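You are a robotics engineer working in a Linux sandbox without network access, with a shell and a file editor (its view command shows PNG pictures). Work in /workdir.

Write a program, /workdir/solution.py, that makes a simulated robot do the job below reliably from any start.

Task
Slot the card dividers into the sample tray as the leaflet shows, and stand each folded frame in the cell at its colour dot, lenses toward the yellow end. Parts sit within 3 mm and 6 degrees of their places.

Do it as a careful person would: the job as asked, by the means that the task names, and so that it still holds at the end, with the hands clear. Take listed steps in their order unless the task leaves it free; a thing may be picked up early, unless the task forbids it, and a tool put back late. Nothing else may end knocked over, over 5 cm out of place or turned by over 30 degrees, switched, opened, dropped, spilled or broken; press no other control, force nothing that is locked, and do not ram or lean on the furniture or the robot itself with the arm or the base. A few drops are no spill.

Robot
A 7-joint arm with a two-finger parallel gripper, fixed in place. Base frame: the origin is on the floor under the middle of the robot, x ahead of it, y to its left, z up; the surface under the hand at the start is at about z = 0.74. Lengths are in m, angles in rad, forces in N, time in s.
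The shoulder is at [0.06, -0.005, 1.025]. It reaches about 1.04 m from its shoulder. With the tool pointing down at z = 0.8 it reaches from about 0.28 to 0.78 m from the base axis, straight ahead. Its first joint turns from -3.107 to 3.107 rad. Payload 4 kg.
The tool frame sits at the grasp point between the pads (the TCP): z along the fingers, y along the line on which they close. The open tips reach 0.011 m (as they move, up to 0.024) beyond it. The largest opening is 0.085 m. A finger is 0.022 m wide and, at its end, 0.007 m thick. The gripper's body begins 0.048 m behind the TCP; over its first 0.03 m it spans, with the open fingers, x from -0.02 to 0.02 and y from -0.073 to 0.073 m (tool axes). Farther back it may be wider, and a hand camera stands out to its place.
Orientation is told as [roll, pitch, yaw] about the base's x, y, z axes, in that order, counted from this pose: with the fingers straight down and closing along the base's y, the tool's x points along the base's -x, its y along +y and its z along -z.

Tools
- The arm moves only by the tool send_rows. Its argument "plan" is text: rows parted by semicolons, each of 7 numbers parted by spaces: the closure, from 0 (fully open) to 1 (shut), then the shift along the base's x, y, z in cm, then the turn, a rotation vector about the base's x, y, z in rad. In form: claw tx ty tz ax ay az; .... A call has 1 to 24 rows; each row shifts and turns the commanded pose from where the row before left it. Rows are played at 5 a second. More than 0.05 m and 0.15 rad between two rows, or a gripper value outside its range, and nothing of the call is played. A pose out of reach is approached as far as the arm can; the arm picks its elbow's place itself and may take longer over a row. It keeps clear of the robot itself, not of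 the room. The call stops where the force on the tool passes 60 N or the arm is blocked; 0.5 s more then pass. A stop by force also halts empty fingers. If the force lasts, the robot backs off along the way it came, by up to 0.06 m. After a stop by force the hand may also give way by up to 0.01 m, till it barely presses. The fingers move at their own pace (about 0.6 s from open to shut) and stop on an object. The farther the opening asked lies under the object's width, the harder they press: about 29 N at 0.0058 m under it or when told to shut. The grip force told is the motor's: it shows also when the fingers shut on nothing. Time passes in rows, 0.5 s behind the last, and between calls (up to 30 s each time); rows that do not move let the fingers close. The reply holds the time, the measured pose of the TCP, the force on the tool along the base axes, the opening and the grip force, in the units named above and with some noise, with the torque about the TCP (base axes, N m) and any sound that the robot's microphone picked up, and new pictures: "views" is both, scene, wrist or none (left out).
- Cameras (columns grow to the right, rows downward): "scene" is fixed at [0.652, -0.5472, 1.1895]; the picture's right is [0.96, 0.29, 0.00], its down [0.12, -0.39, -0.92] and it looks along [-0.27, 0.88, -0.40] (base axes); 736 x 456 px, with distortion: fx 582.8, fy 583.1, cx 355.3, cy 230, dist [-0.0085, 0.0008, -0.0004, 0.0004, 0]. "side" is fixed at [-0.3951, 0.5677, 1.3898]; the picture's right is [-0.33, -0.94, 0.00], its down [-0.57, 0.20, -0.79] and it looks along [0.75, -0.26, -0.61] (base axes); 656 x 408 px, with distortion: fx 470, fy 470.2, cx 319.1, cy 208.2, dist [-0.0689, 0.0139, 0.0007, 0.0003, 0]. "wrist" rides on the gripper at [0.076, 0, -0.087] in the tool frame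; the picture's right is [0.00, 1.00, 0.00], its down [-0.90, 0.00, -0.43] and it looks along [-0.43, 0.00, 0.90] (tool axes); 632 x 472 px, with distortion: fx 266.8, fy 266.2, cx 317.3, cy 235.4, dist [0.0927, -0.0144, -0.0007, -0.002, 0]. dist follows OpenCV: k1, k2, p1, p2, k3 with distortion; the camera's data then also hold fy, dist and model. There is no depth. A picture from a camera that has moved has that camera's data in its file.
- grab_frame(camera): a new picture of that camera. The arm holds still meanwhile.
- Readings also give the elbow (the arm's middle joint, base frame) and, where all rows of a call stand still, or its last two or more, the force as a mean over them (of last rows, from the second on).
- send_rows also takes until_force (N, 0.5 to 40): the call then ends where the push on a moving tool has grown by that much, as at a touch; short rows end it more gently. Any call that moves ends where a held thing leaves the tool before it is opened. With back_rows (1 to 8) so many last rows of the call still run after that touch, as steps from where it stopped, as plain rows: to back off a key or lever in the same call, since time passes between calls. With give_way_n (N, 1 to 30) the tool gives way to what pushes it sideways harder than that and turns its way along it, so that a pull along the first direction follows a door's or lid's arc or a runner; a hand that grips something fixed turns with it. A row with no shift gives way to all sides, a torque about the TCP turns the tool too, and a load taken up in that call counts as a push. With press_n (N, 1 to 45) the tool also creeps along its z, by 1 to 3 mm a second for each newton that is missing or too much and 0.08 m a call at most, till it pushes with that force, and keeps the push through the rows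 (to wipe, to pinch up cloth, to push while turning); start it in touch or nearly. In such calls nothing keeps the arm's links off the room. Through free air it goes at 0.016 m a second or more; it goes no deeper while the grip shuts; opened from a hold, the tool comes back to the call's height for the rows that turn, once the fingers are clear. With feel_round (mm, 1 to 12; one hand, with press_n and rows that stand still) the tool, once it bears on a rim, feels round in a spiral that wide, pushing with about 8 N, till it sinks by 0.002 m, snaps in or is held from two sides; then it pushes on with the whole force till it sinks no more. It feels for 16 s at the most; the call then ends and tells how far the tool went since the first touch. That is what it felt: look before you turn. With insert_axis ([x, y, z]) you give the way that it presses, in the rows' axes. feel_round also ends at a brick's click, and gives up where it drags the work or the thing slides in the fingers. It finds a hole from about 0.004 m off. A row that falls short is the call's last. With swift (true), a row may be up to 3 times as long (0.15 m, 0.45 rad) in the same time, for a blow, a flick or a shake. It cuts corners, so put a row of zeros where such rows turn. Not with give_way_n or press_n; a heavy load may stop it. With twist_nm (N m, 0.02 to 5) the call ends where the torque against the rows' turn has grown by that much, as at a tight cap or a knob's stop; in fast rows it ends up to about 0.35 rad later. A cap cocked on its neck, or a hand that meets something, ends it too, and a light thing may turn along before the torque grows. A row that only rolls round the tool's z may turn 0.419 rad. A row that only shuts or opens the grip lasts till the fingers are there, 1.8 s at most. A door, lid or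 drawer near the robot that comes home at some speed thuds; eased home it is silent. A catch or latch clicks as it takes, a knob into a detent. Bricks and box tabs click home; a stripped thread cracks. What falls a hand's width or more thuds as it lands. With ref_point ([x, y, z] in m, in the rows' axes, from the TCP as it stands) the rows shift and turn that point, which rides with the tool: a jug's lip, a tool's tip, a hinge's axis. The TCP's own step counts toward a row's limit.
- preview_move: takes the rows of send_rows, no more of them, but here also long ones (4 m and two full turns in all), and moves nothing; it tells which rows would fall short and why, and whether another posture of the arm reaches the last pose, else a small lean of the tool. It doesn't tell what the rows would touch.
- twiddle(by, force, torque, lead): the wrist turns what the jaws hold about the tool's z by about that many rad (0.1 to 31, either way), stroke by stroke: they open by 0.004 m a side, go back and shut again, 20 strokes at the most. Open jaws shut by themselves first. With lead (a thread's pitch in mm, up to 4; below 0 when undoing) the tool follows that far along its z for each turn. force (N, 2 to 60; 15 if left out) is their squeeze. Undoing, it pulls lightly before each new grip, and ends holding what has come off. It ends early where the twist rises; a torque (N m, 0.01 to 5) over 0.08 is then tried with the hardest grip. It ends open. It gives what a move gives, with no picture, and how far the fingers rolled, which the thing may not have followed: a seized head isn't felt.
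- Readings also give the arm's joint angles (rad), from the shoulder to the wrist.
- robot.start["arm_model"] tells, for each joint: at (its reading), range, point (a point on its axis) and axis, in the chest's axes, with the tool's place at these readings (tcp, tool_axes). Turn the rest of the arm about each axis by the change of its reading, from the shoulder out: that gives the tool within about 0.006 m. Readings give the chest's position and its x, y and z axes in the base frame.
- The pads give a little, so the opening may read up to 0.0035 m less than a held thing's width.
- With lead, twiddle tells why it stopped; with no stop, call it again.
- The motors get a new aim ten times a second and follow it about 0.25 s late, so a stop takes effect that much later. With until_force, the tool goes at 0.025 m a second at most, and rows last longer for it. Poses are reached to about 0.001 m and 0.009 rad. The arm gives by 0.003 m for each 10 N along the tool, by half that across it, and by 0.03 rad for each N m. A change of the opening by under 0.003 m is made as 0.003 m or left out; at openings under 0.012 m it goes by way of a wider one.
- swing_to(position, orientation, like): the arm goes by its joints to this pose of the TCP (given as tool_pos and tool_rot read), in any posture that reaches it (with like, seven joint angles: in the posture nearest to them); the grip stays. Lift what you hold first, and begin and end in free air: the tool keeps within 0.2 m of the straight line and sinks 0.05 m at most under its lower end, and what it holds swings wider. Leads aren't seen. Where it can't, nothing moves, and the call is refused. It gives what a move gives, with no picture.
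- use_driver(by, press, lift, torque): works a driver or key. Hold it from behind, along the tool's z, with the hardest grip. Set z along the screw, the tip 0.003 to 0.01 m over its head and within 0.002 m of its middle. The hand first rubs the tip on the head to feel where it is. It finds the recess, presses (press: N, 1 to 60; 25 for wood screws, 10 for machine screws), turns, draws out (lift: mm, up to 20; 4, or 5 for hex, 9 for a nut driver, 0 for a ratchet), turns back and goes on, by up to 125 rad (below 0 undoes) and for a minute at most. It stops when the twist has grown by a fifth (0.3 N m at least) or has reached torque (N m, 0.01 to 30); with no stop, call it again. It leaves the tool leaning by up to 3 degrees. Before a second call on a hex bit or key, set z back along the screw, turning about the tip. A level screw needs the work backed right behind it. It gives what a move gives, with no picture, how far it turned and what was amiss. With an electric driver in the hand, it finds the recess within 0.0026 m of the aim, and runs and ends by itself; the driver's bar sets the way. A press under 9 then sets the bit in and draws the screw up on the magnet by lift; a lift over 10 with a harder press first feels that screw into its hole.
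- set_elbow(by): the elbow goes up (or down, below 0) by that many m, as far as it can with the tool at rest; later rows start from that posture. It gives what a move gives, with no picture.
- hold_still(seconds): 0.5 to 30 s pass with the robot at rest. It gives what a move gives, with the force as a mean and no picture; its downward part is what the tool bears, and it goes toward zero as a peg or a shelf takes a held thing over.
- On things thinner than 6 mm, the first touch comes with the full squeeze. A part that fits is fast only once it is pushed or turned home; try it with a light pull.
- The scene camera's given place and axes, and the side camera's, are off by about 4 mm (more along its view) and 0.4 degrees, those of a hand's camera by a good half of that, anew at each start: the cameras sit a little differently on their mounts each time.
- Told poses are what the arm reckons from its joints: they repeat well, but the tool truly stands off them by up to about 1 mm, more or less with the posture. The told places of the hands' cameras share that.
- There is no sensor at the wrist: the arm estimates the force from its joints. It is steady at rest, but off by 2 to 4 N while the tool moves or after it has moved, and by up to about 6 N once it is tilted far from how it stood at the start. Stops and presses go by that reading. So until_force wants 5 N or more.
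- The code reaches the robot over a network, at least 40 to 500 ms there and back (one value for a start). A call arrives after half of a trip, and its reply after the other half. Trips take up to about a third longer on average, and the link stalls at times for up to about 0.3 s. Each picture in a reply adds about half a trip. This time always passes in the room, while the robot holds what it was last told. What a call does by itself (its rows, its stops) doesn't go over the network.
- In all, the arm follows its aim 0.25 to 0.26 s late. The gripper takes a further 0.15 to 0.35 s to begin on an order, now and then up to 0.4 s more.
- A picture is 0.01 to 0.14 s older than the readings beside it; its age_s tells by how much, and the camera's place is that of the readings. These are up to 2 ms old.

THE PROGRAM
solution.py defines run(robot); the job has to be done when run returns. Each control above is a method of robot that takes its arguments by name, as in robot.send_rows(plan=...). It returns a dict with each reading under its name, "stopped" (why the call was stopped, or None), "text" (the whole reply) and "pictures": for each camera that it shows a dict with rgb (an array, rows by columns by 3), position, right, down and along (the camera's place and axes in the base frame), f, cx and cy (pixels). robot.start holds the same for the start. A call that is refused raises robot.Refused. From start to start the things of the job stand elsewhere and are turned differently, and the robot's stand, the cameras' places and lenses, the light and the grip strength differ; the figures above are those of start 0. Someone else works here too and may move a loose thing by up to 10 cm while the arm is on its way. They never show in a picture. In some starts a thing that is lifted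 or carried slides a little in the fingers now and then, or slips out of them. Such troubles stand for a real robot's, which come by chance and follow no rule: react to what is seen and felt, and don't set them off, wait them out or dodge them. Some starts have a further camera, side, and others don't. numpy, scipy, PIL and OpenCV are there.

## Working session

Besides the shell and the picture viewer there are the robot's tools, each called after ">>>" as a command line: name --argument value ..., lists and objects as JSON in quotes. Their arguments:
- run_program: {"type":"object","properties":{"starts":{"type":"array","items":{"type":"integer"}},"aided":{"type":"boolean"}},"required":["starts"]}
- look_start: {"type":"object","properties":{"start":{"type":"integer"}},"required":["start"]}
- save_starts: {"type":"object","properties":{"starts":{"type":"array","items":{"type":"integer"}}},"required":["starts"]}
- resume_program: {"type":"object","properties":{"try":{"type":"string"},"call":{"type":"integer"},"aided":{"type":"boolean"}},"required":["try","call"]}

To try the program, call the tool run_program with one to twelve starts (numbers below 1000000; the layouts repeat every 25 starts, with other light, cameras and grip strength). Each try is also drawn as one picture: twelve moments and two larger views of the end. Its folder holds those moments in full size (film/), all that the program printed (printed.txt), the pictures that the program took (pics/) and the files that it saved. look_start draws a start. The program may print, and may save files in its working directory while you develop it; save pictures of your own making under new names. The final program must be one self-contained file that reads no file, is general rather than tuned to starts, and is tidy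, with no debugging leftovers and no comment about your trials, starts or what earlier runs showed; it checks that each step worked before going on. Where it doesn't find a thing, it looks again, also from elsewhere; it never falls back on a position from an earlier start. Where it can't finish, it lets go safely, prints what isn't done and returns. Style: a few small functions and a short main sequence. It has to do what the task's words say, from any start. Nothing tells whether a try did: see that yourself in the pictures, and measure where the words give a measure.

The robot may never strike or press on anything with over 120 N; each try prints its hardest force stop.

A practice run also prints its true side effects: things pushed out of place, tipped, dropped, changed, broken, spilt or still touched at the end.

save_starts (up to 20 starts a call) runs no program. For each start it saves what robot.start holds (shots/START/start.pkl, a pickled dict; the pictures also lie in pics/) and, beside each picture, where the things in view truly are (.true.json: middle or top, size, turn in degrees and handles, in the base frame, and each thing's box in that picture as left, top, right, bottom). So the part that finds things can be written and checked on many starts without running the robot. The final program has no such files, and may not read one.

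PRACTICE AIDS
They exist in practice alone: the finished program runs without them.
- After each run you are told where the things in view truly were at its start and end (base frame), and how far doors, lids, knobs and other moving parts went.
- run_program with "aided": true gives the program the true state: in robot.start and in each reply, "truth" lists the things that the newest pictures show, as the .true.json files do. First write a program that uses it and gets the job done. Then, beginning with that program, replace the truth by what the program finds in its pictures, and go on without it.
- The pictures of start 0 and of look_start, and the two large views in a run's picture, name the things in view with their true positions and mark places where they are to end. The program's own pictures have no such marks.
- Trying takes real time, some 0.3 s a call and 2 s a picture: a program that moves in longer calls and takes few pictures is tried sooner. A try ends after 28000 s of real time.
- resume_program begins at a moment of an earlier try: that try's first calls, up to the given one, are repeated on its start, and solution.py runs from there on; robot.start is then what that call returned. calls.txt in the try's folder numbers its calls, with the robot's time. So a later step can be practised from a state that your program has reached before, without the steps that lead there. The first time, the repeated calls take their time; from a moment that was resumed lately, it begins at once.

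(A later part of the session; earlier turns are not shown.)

```bash
cd /workdir; cat src/c_fit.py src/d_spot.py src/e_arm.py
```

```text
# ---------------------------------------------------------------- pictures and model fitting

class View:
    """A picture with its camera; for the wrist camera also the hand's pose and opening."""

    def __init__(self, picture, mount=None, opening=None):
        self.lens = {k: picture[k] for k in ("f", "cx", "cy")}
        self.lens.update(fy=picture.get("fy", picture["f"]), dist=picture.get("dist", np.zeros(5)))
        self.focal, self.opening = picture["f"], opening
        self.rgb = cv2.GaussianBlur(picture["rgb"].astype(np.float32), (0, 0), 0.7)
        self.camera = np.eye(4)
        axes = np.array([picture["right"], picture["down"], picture["along"]]).T
        self.camera[:3, :3], self.camera[:3, 3] = Rotation.from_matrix(axes).as_matrix(), picture["position"]
        if mount is not None:
            self.hand = self.camera @ inv(MOUNT)
            self.camera = self.hand @ mount

    @property
    def eye(self):
        return self.camera[:3, 3]

    def pixels(self, points):
        """Where points, given in the camera's frame, show in the picture."""
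        depth = np.maximum(points[..., 2], MM)
        x, y = points[..., 0] / depth, points[..., 1] / depth
        k1, k2, p1, p2, k3 = self.lens["dist"]
        r = x * x + y * y
        gain = 1 + r * (k1 + r * (k2 + r * k3))
        u = self.focal * (x * gain + 2 * p1 * x * y + p2 * (r + 2 * x * x)) + self.lens["cx"]
        v = self.lens["fy"] * (y * gain + p1 * (r + 2 * y * y) + 2 * p2 * x * y) + self.lens["cy"]
        return np.where((r < 2.6)[..., None], np.stack([u, v], -1), -1000.0)

    def project(self, points):
        return self.pixels(apply(inv(self.camera), points))

    def shows(self, uv, margin=3):
        """Which pixels lie inside the picture and clear of the gripper."""
        height, width = self.rgb.shape[:2]
        inside = ((uv > margin) & (uv < np.array([width, height]) - 1 - margin)).all(-1)
        if self.opening is None:
            return inside
        low, high, _ = pads(self.opening).boxes[0]
        corners = np.array([[low[0], 0, low[2]], [low[0], high[1], low[2]], [high[0], low[1], low[2]]])
        (middle, top), (outer, _), (inner, _) = self.project(apply(self.hand, corners))
        aside, down = abs(uv[..., 0] - middle), uv[..., 1] - top + margin
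        between = (aside < inner - middle - margin + 0.15 * np.maximum(down - 45, 0)) & (down < 158)
        return inside & (between | (down < 0.42 * np.maximum(0, aside - (outer - middle) - 10)))


def sample(image, uv):
    uv = uv.astype(np.float32)
    return cv2.remap(image, uv[..., 0], uv[..., 1], cv2.INTER_LINEAR, borderMode=cv2.BORDER_REPLICATE)


def cast(view, rays, scene):
    """How far each ray from the camera goes in a scene of (shape, pose), and the colour it meets."""
    depth, colour = np.full(len(rays), np.inf), np.tile(np.array(BENCH, float), (len(rays), 1))
    for shape, T in scene:
        origin, slope = apply(inv(T), view.eye), 1 / (rays @ T[:3, :3] + 1e-12)
        for low, high, paint in shape.boxes:
            a, b = (low - origin) * slope, (high - origin) * slope
            near = np.minimum(a, b)
            entry = near.max(1)
            hit = (entry < np.maximum(a, b).min(1)) & (entry > 0) & (entry < depth)
            depth[hit] = entry[hit]
            colour[hit] = np.array(PAINT[paint])[(near[hit].argmax(1) != 2).astype(int)]
    return depth, colour


Edges = namedtuple("Edges", "points pixels normals expected")


def find_edges(view, shape, T, scene, reach, masked=True):
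    """Looks for each of the shape's edge points within reach pixels, straight across its edge."""
    points, across, step = shape.outline(view, T, scene)
    world = apply(T, points)
    uv = view.project(world)
    keep = view.shows(uv, 5) if masked else np.ones(len(uv), bool)
    if not keep.any():
        return Edges(np.zeros((0, 3)), np.zeros((0, 2)), np.zeros((0, 2)), 0)
    points, across, step, world, uv = points[keep], across[keep], step[keep], world[keep], uv[keep]
    tangent = unit(view.project(world + 1e-4 * unit(np.cross(across, world - view.eye))) - uv)
    normal = tangent[:, ::-1] * [1, -1]
    normal *= np.sign(((view.project(world + 1e-4 * across) - uv) * normal).sum(1, keepdims=True))
    offsets = np.arange(-reach - 1.25, reach + 1.3, 0.25)
    line = uv[:, None] + offsets[:, None] * normal[:, None]
    profile = sum(sample(view.rgb, line + k * tangent[:, None]) for k in (-1, 0, 1)) / 3
    profile = contrast(profile, step[:, None])
    slope, offsets = profile[:, 6:] - profile[:, :-6], offsets[3:-3]
    peaks = (slope[:, 2:-2] >= slope[:, 1:-3]) & (slope[:, 2:-2] > slope[:, 3:-1]) & (slope[:, 2:-2] > 0.06)
    merit = peaks * np.minimum(slope[:, 2:-2], 0.4) / (1 + (offsets[2:-2] / reach) ** 2)
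    rows, best = np.arange(len(uv)), merit.argmax(1) + 2
    before, at, after = (slope[rows, best + k] for k in (-2, 0, 2))
    offset = offsets[best] + np.clip(0.25 * (before - after) / np.minimum(before - 2 * at + after, -1e-6), -0.5, 0.5)
    found = peaks.any(1)
    return Edges(points[found], (uv + offset[:, None] * normal)[found], normal[found], len(uv))


def misfit(view, in_camera, edges):
    return ((view.pixels(apply(in_camera, edges.points)) - edges.pixels) * edges.normals).sum(1)


def settle(residuals, x, spread, scale):
    """Robust least squares on the residuals (px), with x held near zero within its spread."""
    for _ in range(3):
        r = residuals(x)
        J = np.stack([(residuals(x + 1e-6 * e) - r) / 1e-6 for e in np.eye(len(x))], 1)
        weighted = J.T / (1 + (r / scale) ** 2)
        x = x - np.linalg.solve(weighted @ J + np.diag(spread ** -2.0), weighted @ r + x / spread ** 2)
    return x


Fit = namedtuple("Fit", "pose share count")
ON_BENCH = np.array([20 * MM, 20 * MM, 0.5 * MM, 0.002, 0.002, 0.2])


def fit(view, shape, T, scene=(), spread=ON_BENCH, reaches=(8, 5, 3, 2)):
    """Refines a pose; tells the share and the number of expected edge points that are truly there."""
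    x, in_camera = np.zeros(6), inv(view.camera) @ T
    for reach in reaches:
        edges = find_edges(view, shape, T @ step_pose(x), scene, reach)
        x = settle(lambda d: misfit(view, in_camera @ step_pose(d), edges), x, spread, reach / 4)
    count = int((abs(misfit(view, in_camera @ step_pose(x), edges)) < 1).sum())
    return Fit(T @ step_pose(x), count / max(edges.expected, 1), count)



def calibrate(views, tray):
    """The camera's true mount and the tray's pose, from pictures of the tray taken with the hand turned."""
    x, spread = np.zeros(12), np.array([3, 3, 3, 5, 5, 5, 10, 10, 1, 3, 3, 100]) * MM
    for reach in (10, 6, 4, 2, 2):
        for view in views:
            view.camera = view.hand @ MOUNT @ step_pose(x[:6])
        seen = [(view, find_edges(view, TRAY, tray @ step_pose(x[6:]), (), reach)) for view in views]
        x = settle(lambda d: np.concatenate(
            [misfit(view, inv(view.hand @ MOUNT @ step_pose(d[:6])) @ tray @ step_pose(d[6:]), edges)
             for view, edges in seen]), x, spread, reach / 4)
    return MOUNT @ step_pose(x[:6]), tray @ step_pose(x[6:])

# ---------------------------------------------------------------- spotting things from afar

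def balanced(view):
    """The picture with light and colour cast evened out, going by the bench's green."""
    r, g, b = view.rgb.transpose(2, 0, 1)
    bench = (g > 1.3 * r) & (g > 1.05 * b) & (g > 60)
    if bench.mean() < 0.02:
        return view.rgb
    return view.rgb * np.float32(BENCH / np.percentile(view.rgb[bench], 60, axis=0))


def hue_space(rgb):
    """Lightness and two colour ratios, in which the paints lie about evenly apart."""
    r, g, b = np.moveaxis(np.log(np.asarray(rgb, np.float32) + 12), -1, 0)
    return np.stack([0.2 * (r + g + b), r - g, 0.8 * (b - g)], -1)


class Plan:
    """A square grid on the bench, around the place that a view looks at."""

    def __init__(self, view, cell):
        self.view, self.cell = view, cell
        height, forward = view.eye[2] - TABLE, view.camera[:3, 2]
        half = int(min(0.2 + 0.7 * height, 0.45) / cell)
        self.corner = view.eye[:2] + 0.6 * height * forward[:2] / -forward[2] - half * cell
        self.xy = self.corner + cell * np.stack(np.meshgrid(*[np.arange(2 * half + 1)] * 2), -1)

    def layer(self, image, z):
        """The image as it lies on the grid at a height over the bench; zero where it shows nothing."""
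        uv = self.view.project(np.insert(self.xy, 2, TABLE + z, -1))
        return sample(image, uv).reshape(*uv.shape[:2], -1) * self.view.shows(uv)[..., None]

    def peaks(self, layers, stencil, turns, count, apart):
        """The poses at which the turned stencil answers best, as (score, pose)."""
        half = len(stencil) // 2
        padded = cv2.copyMakeBorder(np.float32(layers), half, half, half, half, cv2.BORDER_CONSTANT)
        best, yaw = np.full(layers.shape[:2], -np.inf, np.float32), np.zeros(layers.shape[:2])
        for turn in turns:
            matrix = cv2.getRotationMatrix2D((half, half), -np.degrees(turn), 1)
            score = cv2.matchTemplate(padded, cv2.warpAffine(stencil, matrix, stencil.shape[:2]), cv2.TM_CCORR)
            yaw[score > best] = turn
            best = np.maximum(best, score)
        found = []
        for _ in range(count):
            at = np.unravel_index(best.argmax(), best.shape)
            found.append((best[at], pose(*self.xy[at], TABLE, yaw[at])))
            best[norm(self.xy - self.xy[at], axis=2) < apart] = -np.inf
        return found


def stencil_grid(radius, cell):
    half = int(radius / cell) + 1
    return cell * np.stack(np.meshgrid(*[np.arange(-half, half + 1)] * 2), -1)


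def within(xy, low, high):
    return ((xy >= np.multiply(low, MM)) & (xy <= np.multiply(high, MM))).all(-1)


def spot_tray(view):
    """The likeliest place of the tray: a pale floor with one yellow end, on green."""
    plan, colours = Plan(view, 4 * MM), hue_space(balanced(view))
    light, red, blue = colours.transpose(2, 0, 1)
    maps = np.dstack([(light > 3.05) & (abs(red) < 0.25) & (blue > -0.3), (light > 2.85) & (red > 0) & (blue < -0.33),
                      red < -0.35, light < 2.75])
    xy = stencil_grid(0.21, plan.cell)
    outer = within(xy, (-160, -103), (152, 89))
    parts = [within(xy, (-135, -75), (135, 75)), within(xy, (-160, -103), (-148, 89)),
             within(xy, (-176, -119), (168, 105)) & ~within(xy, (-164, -107), (156, 93)),
             outer & (xy[..., 0] > -0.14) & ~within(xy, (-160, -103), (144, 81))]
    stencil = np.dstack([weight * part / part.sum() for weight, part in zip((0.3, 0.35, 0.2, 0.15), parts)])
    return plan.peaks(plan.layer(np.float32(maps), 17 * MM), np.float32(stencil), np.radians(range(0, 360, 4)), 1, 0)


def spot_holder(view, holder, slots):
    """The likeliest place of a holder: a grey plate of its size on green, maybe with cards in its slots."""
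    plan, colours = Plan(view, 3 * MM), hue_space(balanced(view))
    light, red, blue = colours.transpose(2, 0, 1)
    card = (red > 0.15) & (blue < -0.25)
    grey = (abs(red) < 0.25) & (blue > -0.25) & (light > 2.5) & (light < 3.15)
    layers = np.dstack([plan.layer(np.float32(np.dstack([grey | card, red < -0.35])), 13 * MM),
                        plan.layer(np.float32(card), 26 * MM)])
    size = holder.boxes[0][1][:2] / MM
    xy = stencil_grid(norm(size + 18) * MM, plan.cell)
    plate, ring = within(xy, -size, size), within(xy, -size - 18, size + 18) & ~within(xy, -size - 4, size + 4)
    cards = plate & (abs(xy[..., 1:] - slots).min(-1) < 4 * MM)
    parts = [0.5 * plate / plate.sum(), 0.4 * ring / ring.sum(), 0.25 * (cards / cards.sum() - plate / plate.sum())]
    return plan.peaks(layers, np.float32(np.dstack(parts)), np.radians(range(0, 180, 3)), 1, 0)


def thin_things(view):
    """How much each pixel stands out from the bench or the tray's floor around it."""
    rgb = balanced(view)
    size = 2 * int(0.017 * view.focal / (view.eye[2] - TABLE)) + 9
    around = cv2.medianBlur(np.uint8(np.clip(rgb, 0, 255)), size)
    light, red, _ = hue_space(around).transpose(2, 0, 1)
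    ground = (red < -0.3) | (light > 3.05)
    return np.float32(np.clip(norm(rgb - around, axis=2) / 40 - 0.15, 0, 1) * ground)


def spot_frames(view, count=12):
    """Places where thin lines stand as a frame's do, either way round."""
    plan, thin = Plan(view, 2 * MM), thin_things(view)
    xy, points = stencil_grid(0.08, plan.cell), FRAMES["black"].points
    heights, parts = (3 * MM, 32 * MM, 40 * MM), []
    for z in heights:
        line = points[abs(points[:, 2] - z) < 2.5 * MM, :2]
        gap = norm(xy[..., None, :] - line, axis=-1).min(-1)
        on, off = np.exp(-(gap / (2 * MM)) ** 2), np.exp(-(gap / (10 * MM)) ** 2)
        parts.append((on / on.sum() - 0.8 * off / off.sum()) / 1.5)
    layers = np.dstack([plan.layer(thin, z) for z in heights])
    return plan.peaks(layers, np.float32(np.dstack(parts)), np.radians(range(0, 360, 4)), count, 0.025)


def colour_of(view, T):
    """The mean colour along a frame's tubes."""
    uv = view.project(apply(T, FRAMES["black"].points))
    uv = uv[view.shows(uv)]
    return np.median(sample(balanced(view), uv[None])[0], axis=0) if len(uv) else np.array(BENCH)



# ---------------------------------------------------------------- the arm

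SHOULDER = np.array([0.06, 0.0, 1.025])
WRIST = np.array([0, 0, 0.3095])    # the wrist's centre in the hand frame
REACH = 0.72                        # from the shoulder to the wrist
STROKE = 85.1 * MM


def polar(T):
    """A hand pose as azimuth, radius, height, the wrist's turn from its middle, pitch and roll."""
    x, y, z = T[:3, 3] - [*SHOULDER[:2], 0]
    roll, pitch, yaw = Rotation.from_matrix(T[:3, :3]).as_euler("xyz")
    wrist = apply(T, WRIST) - SHOULDER
    azimuth = np.arctan2(y, x)
    aside = wrap(np.arctan2(wrist[1], wrist[0]) - azimuth)
    return np.array([azimuth, np.hypot(x, y), z, wrap(yaw - azimuth - aside + np.pi) + aside, pitch, roll])


def from_polar(azimuth, radius, z, turn, pitch=0.0, roll=0.0):
    x, y = SHOULDER[:2] + radius * np.array([np.cos(azimuth), np.sin(azimuth)])
    return pose(x, y, z, azimuth + turn - np.pi, pitch, roll)


def stretch(T):
    return norm(apply(T, WRIST) - SHOULDER)


def leaned(T, pivot):
    """The hand pose, leaned outward about a point just far enough to be within reach."""
    axis = unit(np.cross(pivot - SHOULDER, [0, 0, 1]))
    for angle in np.radians(range(45)):
        lean = pose(*pivot) @ step_pose(np.r_[0, 0, 0, axis * angle]) @ pose(*-pivot) @ T
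        if stretch(lean) <= REACH:
            break
    return lean


def apart(A, B):
    """The distance and the angle between two poses."""
    step = pose_step(inv(A) @ B)
    return norm(step[:3]), norm(step[3:])


class Arm:
    """Moves the hand, and keeps the commanded pose, the newest readings and the camera's mount."""

    def __init__(self, robot):
        self.robot, self.readings = robot, robot.start
        self.aim, self.claw, self.mount = self.hand, 0.0, MOUNT

    @property
    def hand(self):
        roll, pitch, yaw = self.readings["tool_rot"]
        return pose(*self.readings["tool_pos"], yaw, pitch, roll)

    @property
    def width(self):
        return self.readings["grip_width"]

    def play(self, poses, **options):
        """Plays one row for each pose; tells whether the last one was reached."""
        for first in range(0, len(poses), 24):
            rows = []
            for T in poses[first:first + 24]:
                turn = Rotation.from_matrix(T[:3, :3] @ self.aim[:3, :3].T).as_rotvec()
                rows.append(" ".join(f"{v:.5f}" for v in (self.claw, *100 * (T - self.aim)[:3, 3], *turn)))
                self.aim = T
            self.readings = self.robot.send_rows(plan="; ".join(rows), **options)
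            if self.readings["stopped"]:
                self.aim = self.hand
                return False
        return True

    def line(self, T, step=0.03, **options):
        """Moves straight to a pose."""
        distance, angle = apart(self.aim, T)
        whole, count = pose_step(inv(self.aim) @ T), int(max(distance / step, angle / 0.12)) + 1
        return self.play([self.aim @ step_pose(whole * (k + 1) / count) for k in range(count)], **options)

    def arc(self, *stops):
        """Moves round the shoulder through the poses, turning the wrist the way that its joint allows."""
        poses, start = [], polar(self.aim)
        for end in map(polar, stops):
            change = abs(end - start)
            length = norm([change[0] * max(start[1], end[1]), change[1], change[2]])
            count = int(max(length / 0.04, (change[0] + change[3:].sum()) / 0.14)) + 1
            poses += [from_polar(*p) for p in np.linspace(start, end, count + 1)[1:]]
            start = end
        return self.play(poses)

    def trim(self, T):
        """Moves to a pose in free air, and takes out what the arm is off by."""
        self.line(T)
        for _ in range(2):
            distance, angle = apart(T, self.hand)
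            if distance > 1.2 * MM or angle > 0.01:
                self.aim = self.hand
                self.line(T)

    def swing(self, T):
        """Goes to a pose by the joints, into the posture with the elbow up."""
        azimuth, _, _, turn, _, _ = polar(T)
        self.readings = self.robot.swing_to(
            position=T[:3, 3].tolist(), orientation=Rotation.from_matrix(T[:3, :3]).as_euler("xyz").tolist(),
            like=[azimuth, 0.5, 0, 1.3, 0, 1.3, turn])
        self.aim = self.hand

    def open_to(self, width):
        self.claw = 1 - width / STROKE
        self.play([self.aim])

    def look(self):
        return View(self.robot.grab_frame(camera="wrist")["pictures"]["wrist"], self.mount, self.width)
```

```bash
cd /workdir; cat dev/lib.py dev/aid.py dev/ex4.py dev/build.py dev/lm.py dev/gather.py
```

```text
import glob,json,pickle,sys,os
for _f in sorted(glob.glob('/workdir/src/[a-y]_*.py')): exec(compile(open(_f).read(),_f,'exec'))
from mont import mont
import cam as C
np.set_printoptions(suppress=True,linewidth=200,precision=2)
def draw(view,items,scale=2,reach=2,crop=None):
    im=cv2.resize(view.rgb.astype(np.uint8)[:,:,::-1],None,fx=scale,fy=scale,interpolation=cv2.INTER_CUBIC)
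    for it in items:
        shape,T=it[:2]; scene=it[2] if len(it)>2 else ()
        P,_,_=shape.outline(view,T,scene); uv=view.project(apply(T,P))
        for q,ok in zip(uv,view.shows(uv,5)):
            cv2.circle(im,tuple(np.int32((q+.5)*scale*16-8)),12,(0,255,255) if ok else (255,0,255),-1,cv2.LINE_AA,4)
    return im
def show(T): return np.r_[T[:3,3]*1000,np.degrees(Rotation.from_matrix(T[:3,:3]).as_euler('xyz'))]
def load_log(run):
    L=pickle.load(open(f'{run}/log.pkl','rb'))
    for e in L['log']:
        if 'pic' in e: e['pic']=dict(e['pic'],rgb=cv2.imdecode(e['pic']['rgb'],1))
    return L
def tpose(t):
    T=pose(*t['centre'][:2],TABLE,np.radians(t['yaw']))
    if t['name']=='sample tray': T=T@pose(.004,.007)
    if t['name']=='short divider holder': T=T@pose(yaw=np.pi/2)
    if 'card' in t['name']: T=raised(T,t['foot_top_z'][0]-TABLE)
    return T

import pickle
np.set_printoptions(suppress=True,linewidth=200,precision=2)
def show(T): return np.r_[T[:3,3]*1000,np.degrees(Rotation.from_matrix(T[:3,:3]).as_euler('xyz'))]
class Spy:
    """Wraps the robot: keeps truth and pictures."""
    def __init__(s,robot):
        s.r=robot; s.start=robot.start; s.Refused=robot.Refused; s.log=[]; s.truth={}; s.last=robot.start; s.note(robot.start); s.tag=''; s.n=0
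    def note(s,r):
        for t in r.get('truth') or []:
            if 'centre' in t and 'size' in t:
                for k in list(s.truth):
                    if k[0]==t['name'] and norm(np.subtract(k[1],t['centre']))<.012: del s.truth[k]
                s.truth[(t['name'],tuple(t['centre']))]=t
    def get(s,n): return [t for t in s.truth.values() if t['name']==n]
    def grab_frame(s,**k):
        r=s.r.grab_frame(**k); s.note(r); s.n+=1; s.now=r.get('truth') or []
        p=dict(r['pictures'][k['camera']]); p['rgb']=cv2.imencode('.png',p['rgb'])[1]
        s.log.append(dict(tag=s.tag,pic=p,width=s.last['grip_width'],truth=r.get('truth'),call=s.n,cam=k['camera']))
        return r
    def __getattr__(s,name):
        def f(**k):
            r=getattr(s.r,name)(**k); s.n+=1
            if 'grip_width' in r: s.last=r
            return r
        return f
    def save(s,**k): pickle.dump(dict(log=s.log,truth=list(s.truth.values()),**k),open('log.pkl','wb'))
def tpose(t):
    T=pose(*t['centre'][:2],TABLE,np.radians(t['yaw']))
    if t['name']=='sample tray': T=T@pose(.004,.007)
    if t['name']=='short divider holder': T=T@pose(yaw=np.pi/2)
    if 'card' in t['name']: T=raised(T,t['foot_top_z'][0]-TABLE)
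    return T

def run(robot):
    robot=Spy(robot); arm=Arm(robot)
    try: go(robot,arm)
    finally: robot.save(mount=arm.mount)
def flat(T,z=None): return pose(*T[:2,3],T[2,3] if z is None else z,yaw_of(T))
def effort(T): return 100*max(0,stretch(T)-REACH)+(polar(T)[3]/np.pi)**6
def go(robot,arm):
    def P(*a): print(robot.n,len(robot.log),*a)
    def state(): return 'z %.1f F %s w %.1f g %.0f %s'%(1000*(arm.hand[2,3]-TABLE),arm.readings['contact_force'],arm.width*1000,arm.readings['grasp_force'],str(arm.readings['stopped'])[:50])
    def R(T): return leaned(T,T[:3,3])
    def travel(T):
        a,b=polar(arm.aim),polar(T); z=max(a[2],b[2],.88); r=min(a[1],b[1],.62)
        arm.arc(R(raised(arm.aim,z-a[2])),from_polar(a[0],r,z,a[3]),from_polar(b[0],r,z,b[3]),R(raised(T,z-b[2])),R(T))
    tray=tpose(robot.get('sample tray')[0]); views=[]
    a,r=polar(tray)[:2]
    for turn in (1.7,0,-1.7):
        arm.arc(from_polar(a,min(r,.62),TABLE+.2,turn)); views.append(arm.look())
    arm.mount,tray=calibrate(views,tray); P('mount',1000*pose_step(inv(MOUNT)@arm.mount),show(tray))
    inside=[]
    HELD=np.array([.003,.002,.0005,.005,.005,.01])
    def truth(name,target):
        c=[(norm((inv(tray@target)@tpose(t))[:2,3]),show(inv(tray@target)@pose(*t['centre'],np.radians(t['yaw']))),t['tilt'],t['foot_top_z']) for t in robot.now if t['name']==name]
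        return min(c,key=lambda c:c[0])[1:] if c else None
    for name,CARD,HOLDER,half,slots,targets in (
        ('long',LONG_CARD,LONG_HOLDER,.147,[.019,-.019],[pose(0,y,FLOOR) for y in (RAIL,-RAIL)]),
        ('short',SHORT_CARD,SHORT_HOLDER,.084,[.072,.036,0,-.036,-.072],[pose((i-2)*PITCH,0,FLOOR,np.pi/2) for i in range(5)])):
      if not robot.get(name+' divider holder'):
          travel(raised(flat(tpose(robot.get(name+' card divider')[0])),.15)); arm.look()
      holder=tpose(robot.get(name+' divider holder')[0])
      for n,(slot,target) in enumerate(zip(slots,targets)):
        robot.tag=name
        opts=[]
        for pitch in np.radians(range(0,26,2)):
            G=pose(.087-half,0,(.018 if name=='long' else .012)+.011*np.sin(pitch),pitch=pitch)@pose(z=TIP)
            for A in (np.eye(4),HALF_TURN):
                for B in (np.eye(4),HALF_TURN):
                    opts.append((effort(raised(holder@pose(0,slot,FLOOR)@A@G,.02))+effort(tray@target@B@G)+3*pitch,G,A,B))
        c,G,A,B=min(opts,key=lambda o:o[0]); target=target@B; P('plan',round(c,2),show(G))
        arm.open_to(.02)
        seat=pose(0,slot,FLOOR)@A
        travel(raised(holder@seat@G,.07)); v=arm.look()
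        cards=[(CARD,holder@pose(0,s,FLOOR)) for s in slots[n:]]
        f=fit(v,HOLDER,holder,cards); holder=f.pose; P('holder',show(holder),f[1:])
        arm.trim(R(raised(flat(holder,TABLE)@seat@G,.022))); v=arm.look()
        f=fit(v,CARD,holder@seat,[(HOLDER,holder)],np.array([.002,.002,.0003,.003,.002,.005]),(5,3,2)); P('card',show(inv(holder@seat)@f.pose),f[1:])
        card=flat(f.pose,TABLE+FLOOR)
        arm.trim(R(card@G)); arm.open_to(0); P(state()); held=inv(arm.hand)@card
        arm.line(R(raised(arm.aim,.05))); v=arm.look()
        f=fit(v,CARD,v.hand@held,[(HOLDER,holder)],HELD,(5,3,2)); P('held',show(held),show(inv(v.hand@held)@f.pose),f[1:])
        T=tray@target@inv(held)
        travel(raised(T,.07)); v=arm.look()
        f=fit(v,TRAY,tray,[(CARD,v.hand@held)]+[(s,tray@T) for s,T in inside]); tray=f.pose
        hover=.02 if name=='long' else .032
        arm.trim(R(raised(flat(tray,TABLE)@target@inv(held),hover)))
        for k in range(5):
            v=arm.look()
            f=fit(v,TRAY,tray,[(CARD,v.hand@held)]+[(s,tray@T) for s,T in inside],reaches=(5,3,2)); tray=f.pose
            g=fit(v,CARD,v.hand@held,[(TRAY,tray)]+[(s,tray@T) for s,T in inside],HELD,(5,3,2))
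            e=inv(tray@target)@g.pose
            P('tray',show(tray),np.round(f[1:],2),'held',show(inv(v.hand@held)@g.pose),np.round(g[1:],2),'ERR',show(e))
            if abs(e[0,3])<.0004 and abs(e[1,3])+half*abs(yaw_of(e))<.001: break
            arm.line(flat(tray)@target@inv(pose(*e[:2,3],0,yaw_of(e)))@inv(flat(tray)@target)@arm.aim)
        arm.line(raised(arm.aim,-hover-.002),step=.004,until_force=8); P(state(),show(inv(tray@target)@arm.hand@inv(v.hand)@g.pose)); arm.look()
        arm.open_to(.012); arm.line(R(raised(arm.aim,.06))); v=arm.look()
        P('TRUE',truth(name+' card divider',target))
        inside.append((CARD,target))
    robot.grab_frame(camera='scene')
    frames=[t for t in robot.start['truth'] if t['name']=='sample frame']
    for i,(colour,t) in enumerate(zip(FRAMES,frames)):
        robot.tag=colour; W=FRAMES[colour]
        frame=tpose(t); target=pose((i-2.5)*PITCH-.0079,0,FLOOR,-np.pi/2)
        opts=[]
        for pitch in np.radians(range(-8,9,2)):
            for A in (np.eye(4),HALF_TURN):
                G=pose(0,.005,.029+.011*abs(np.sin(pitch)))@A@pose(pitch=pitch)@pose(z=TIP)
                opts.append((effort(frame@G)+effort(tray@target@G)+3*abs(pitch),G))
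        c,G=min(opts,key=lambda o:o[0]); P('plan',colour,round(c,2),show(G))
        arm.open_to(.038)
        travel(raised(frame@G,.06)); v=arm.look()
        f=fit(v,W,frame); P('frame',show(inv(frame)@f.pose),f[1:]); frame=flat(f.pose,TABLE)
        arm.trim(R(frame@G)); v=arm.look(); f=fit(v,W,frame,reaches=(4,3,2)); P('frame',show(inv(frame)@f.pose),f[1:],state())
        arm.open_to(0); P(state(),arm.readings['joint angles']); held=inv(arm.hand)@frame
        FREE=np.array([.005,.003,.003,.15,.1,.1])
        arm.line(R(raised(arm.aim,.06))); v=arm.look()
        f=fit(v,W,v.hand@held,(),FREE,(12,8,5,3,2)); P('held',show(inv(v.hand@held)@f.pose),f[1:],state()); held=inv(v.hand)@f.pose
        travel(raised(tray@target@G,.04)); v=arm.look(); scene=[(s,tray@T) for s,T in inside]
        f=fit(v,TRAY,tray,scene); tray=f.pose
        g=fit(v,W,v.hand@held,[(TRAY,tray)]+scene,FREE,(5,3,2)); P('tray',show(tray),np.round(f[1:],2),'held',show(inv(v.hand@held)@g.pose),np.round(g[1:],2),state())
        held=inv(v.hand)@g.pose; e=inv(tray@target)@g.pose
        arm.trim(flat(tray)@target@inv(pose(*e[:2,3],0,yaw_of(e)))@inv(flat(tray)@target)@v.hand)
        arm.line(raised(arm.aim,-.040),step=.005,until_force=6); P(state(),show(inv(tray@target)@arm.hand@held),arm.readings['joint angles']); arm.look()
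        arm.open_to(.034); arm.line(R(raised(arm.aim,.06))); v=arm.look()
        g=fit(v,W,tray@target,[(TRAY,tray)]+scene); P('seen',show(inv(tray@target)@g.pose),np.round(g[1:],2),'TRUE',truth('sample frame',target))
    travel(from_polar(a,min(r,.62),TABLE+.2,0)); arm.open_to(.085); arm.look()
import sys,glob
parts=sorted(glob.glob('/workdir/src/[a-y]_*.py'))
extra=sys.argv[1:] or ['/workdir/src/z_main.py']
open('/workdir/solution.py','w').write(''.join(open(f).read() for f in parts+extra))
from lib import *
L=load_log(sys.argv[1])['log']; cols=int(sys.argv[2]); sc=float(sys.argv[3]); ims=[]
for n in sys.argv[4].split(','):
    im=L[int(n)]['pic']['rgb'][:,:,::-1].copy()
    if len(sys.argv)>5: a,b,c,d=map(int,sys.argv[5].split(',')); im=im[b:d,a:c]
    im=cv2.resize(im,None,fx=sc,fy=sc,interpolation=cv2.INTER_CUBIC); cv2.putText(im,n+' '+L[int(n)]['tag'],(5,20),0,.6,(0,255,255),2); ims.append(im)
mont(ims,'/workdir/v/m.jpg',cols)

import pickle
def run(robot):
    arm=Arm(robot); log=[]; truth={}
    def note(r):
        for t in r.get('truth',[]) if isinstance(r.get('truth',[]),list) else r['truth']['things']:
            if 'centre' in t and 'size' in t:
                for k in list(truth):
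                    if k[0]==t['name'] and norm(np.subtract(k[1],t['centre']))<.012: del truth[k]
                truth[(t['name'],tuple(t['centre']))]=t
    def shot(tag):
        r=robot.grab_frame(camera='wrist'); note(r)
        p=dict(r['pictures']['wrist']); p['rgb']=cv2.imencode('.png',p['rgb'])[1]
        log.append(dict(tag=tag,pic=p,width=arm.width,truth=r['truth'],q=arm.readings['joint angles']))
    def go(*T):
        ok=arm.arc(*T)
        if not ok: print('short',np.round(polar(T[-1]),2),arm.readings['text'][:200])
    note(robot.start)
    a,r,z,t,_,_=polar(arm.hand)
    arm.line(raised(arm.hand,1.08-z))
    print('q0',arm.readings['joint angles'])
    try: arm.swing(from_polar(a,.5,1.08,np.pi/2))
    except robot.Refused as e: print('refused',e)
    print('q1',arm.readings['joint angles'],arm.readings['time_s'],arm.readings['stopped'])
    for az in np.radians(np.arange(-40,105,18)):
        go(from_polar(az,.55,1.08,np.pi/2)); shot('survey')
    def P(t): return pose(*t['centre'][:2],TABLE,np.radians(t['yaw']))
    def get(n): return [t for t in truth.values() if t['name']==n]
    tray=P(get('sample tray')[0])
    for yaw,x,y,z,w in ((np.pi,0,-.02,.21,STROKE),(-np.pi/2,0,-.04,.19,.035),(0,0,-.02,.21,.02),(0,-.06,-.04,.10,.02)):
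        T=tray@pose(x,y,z,yaw)
        while stretch(T)>REACH: T=T.copy(); T[:2,3]-=.01*unit(T[:2,3]-SHOULDER[:2])
        go(T); arm.open_to(w); shot('tray')
    go(raised(arm.aim,.05)); arm.open_to(0); shot('shut')
    pickle.dump(dict(log=log,truth=list(truth.values())),open('log.pkl','wb'))
    print('end',arm.readings['time_s'],arm.readings['joint angles'])
```

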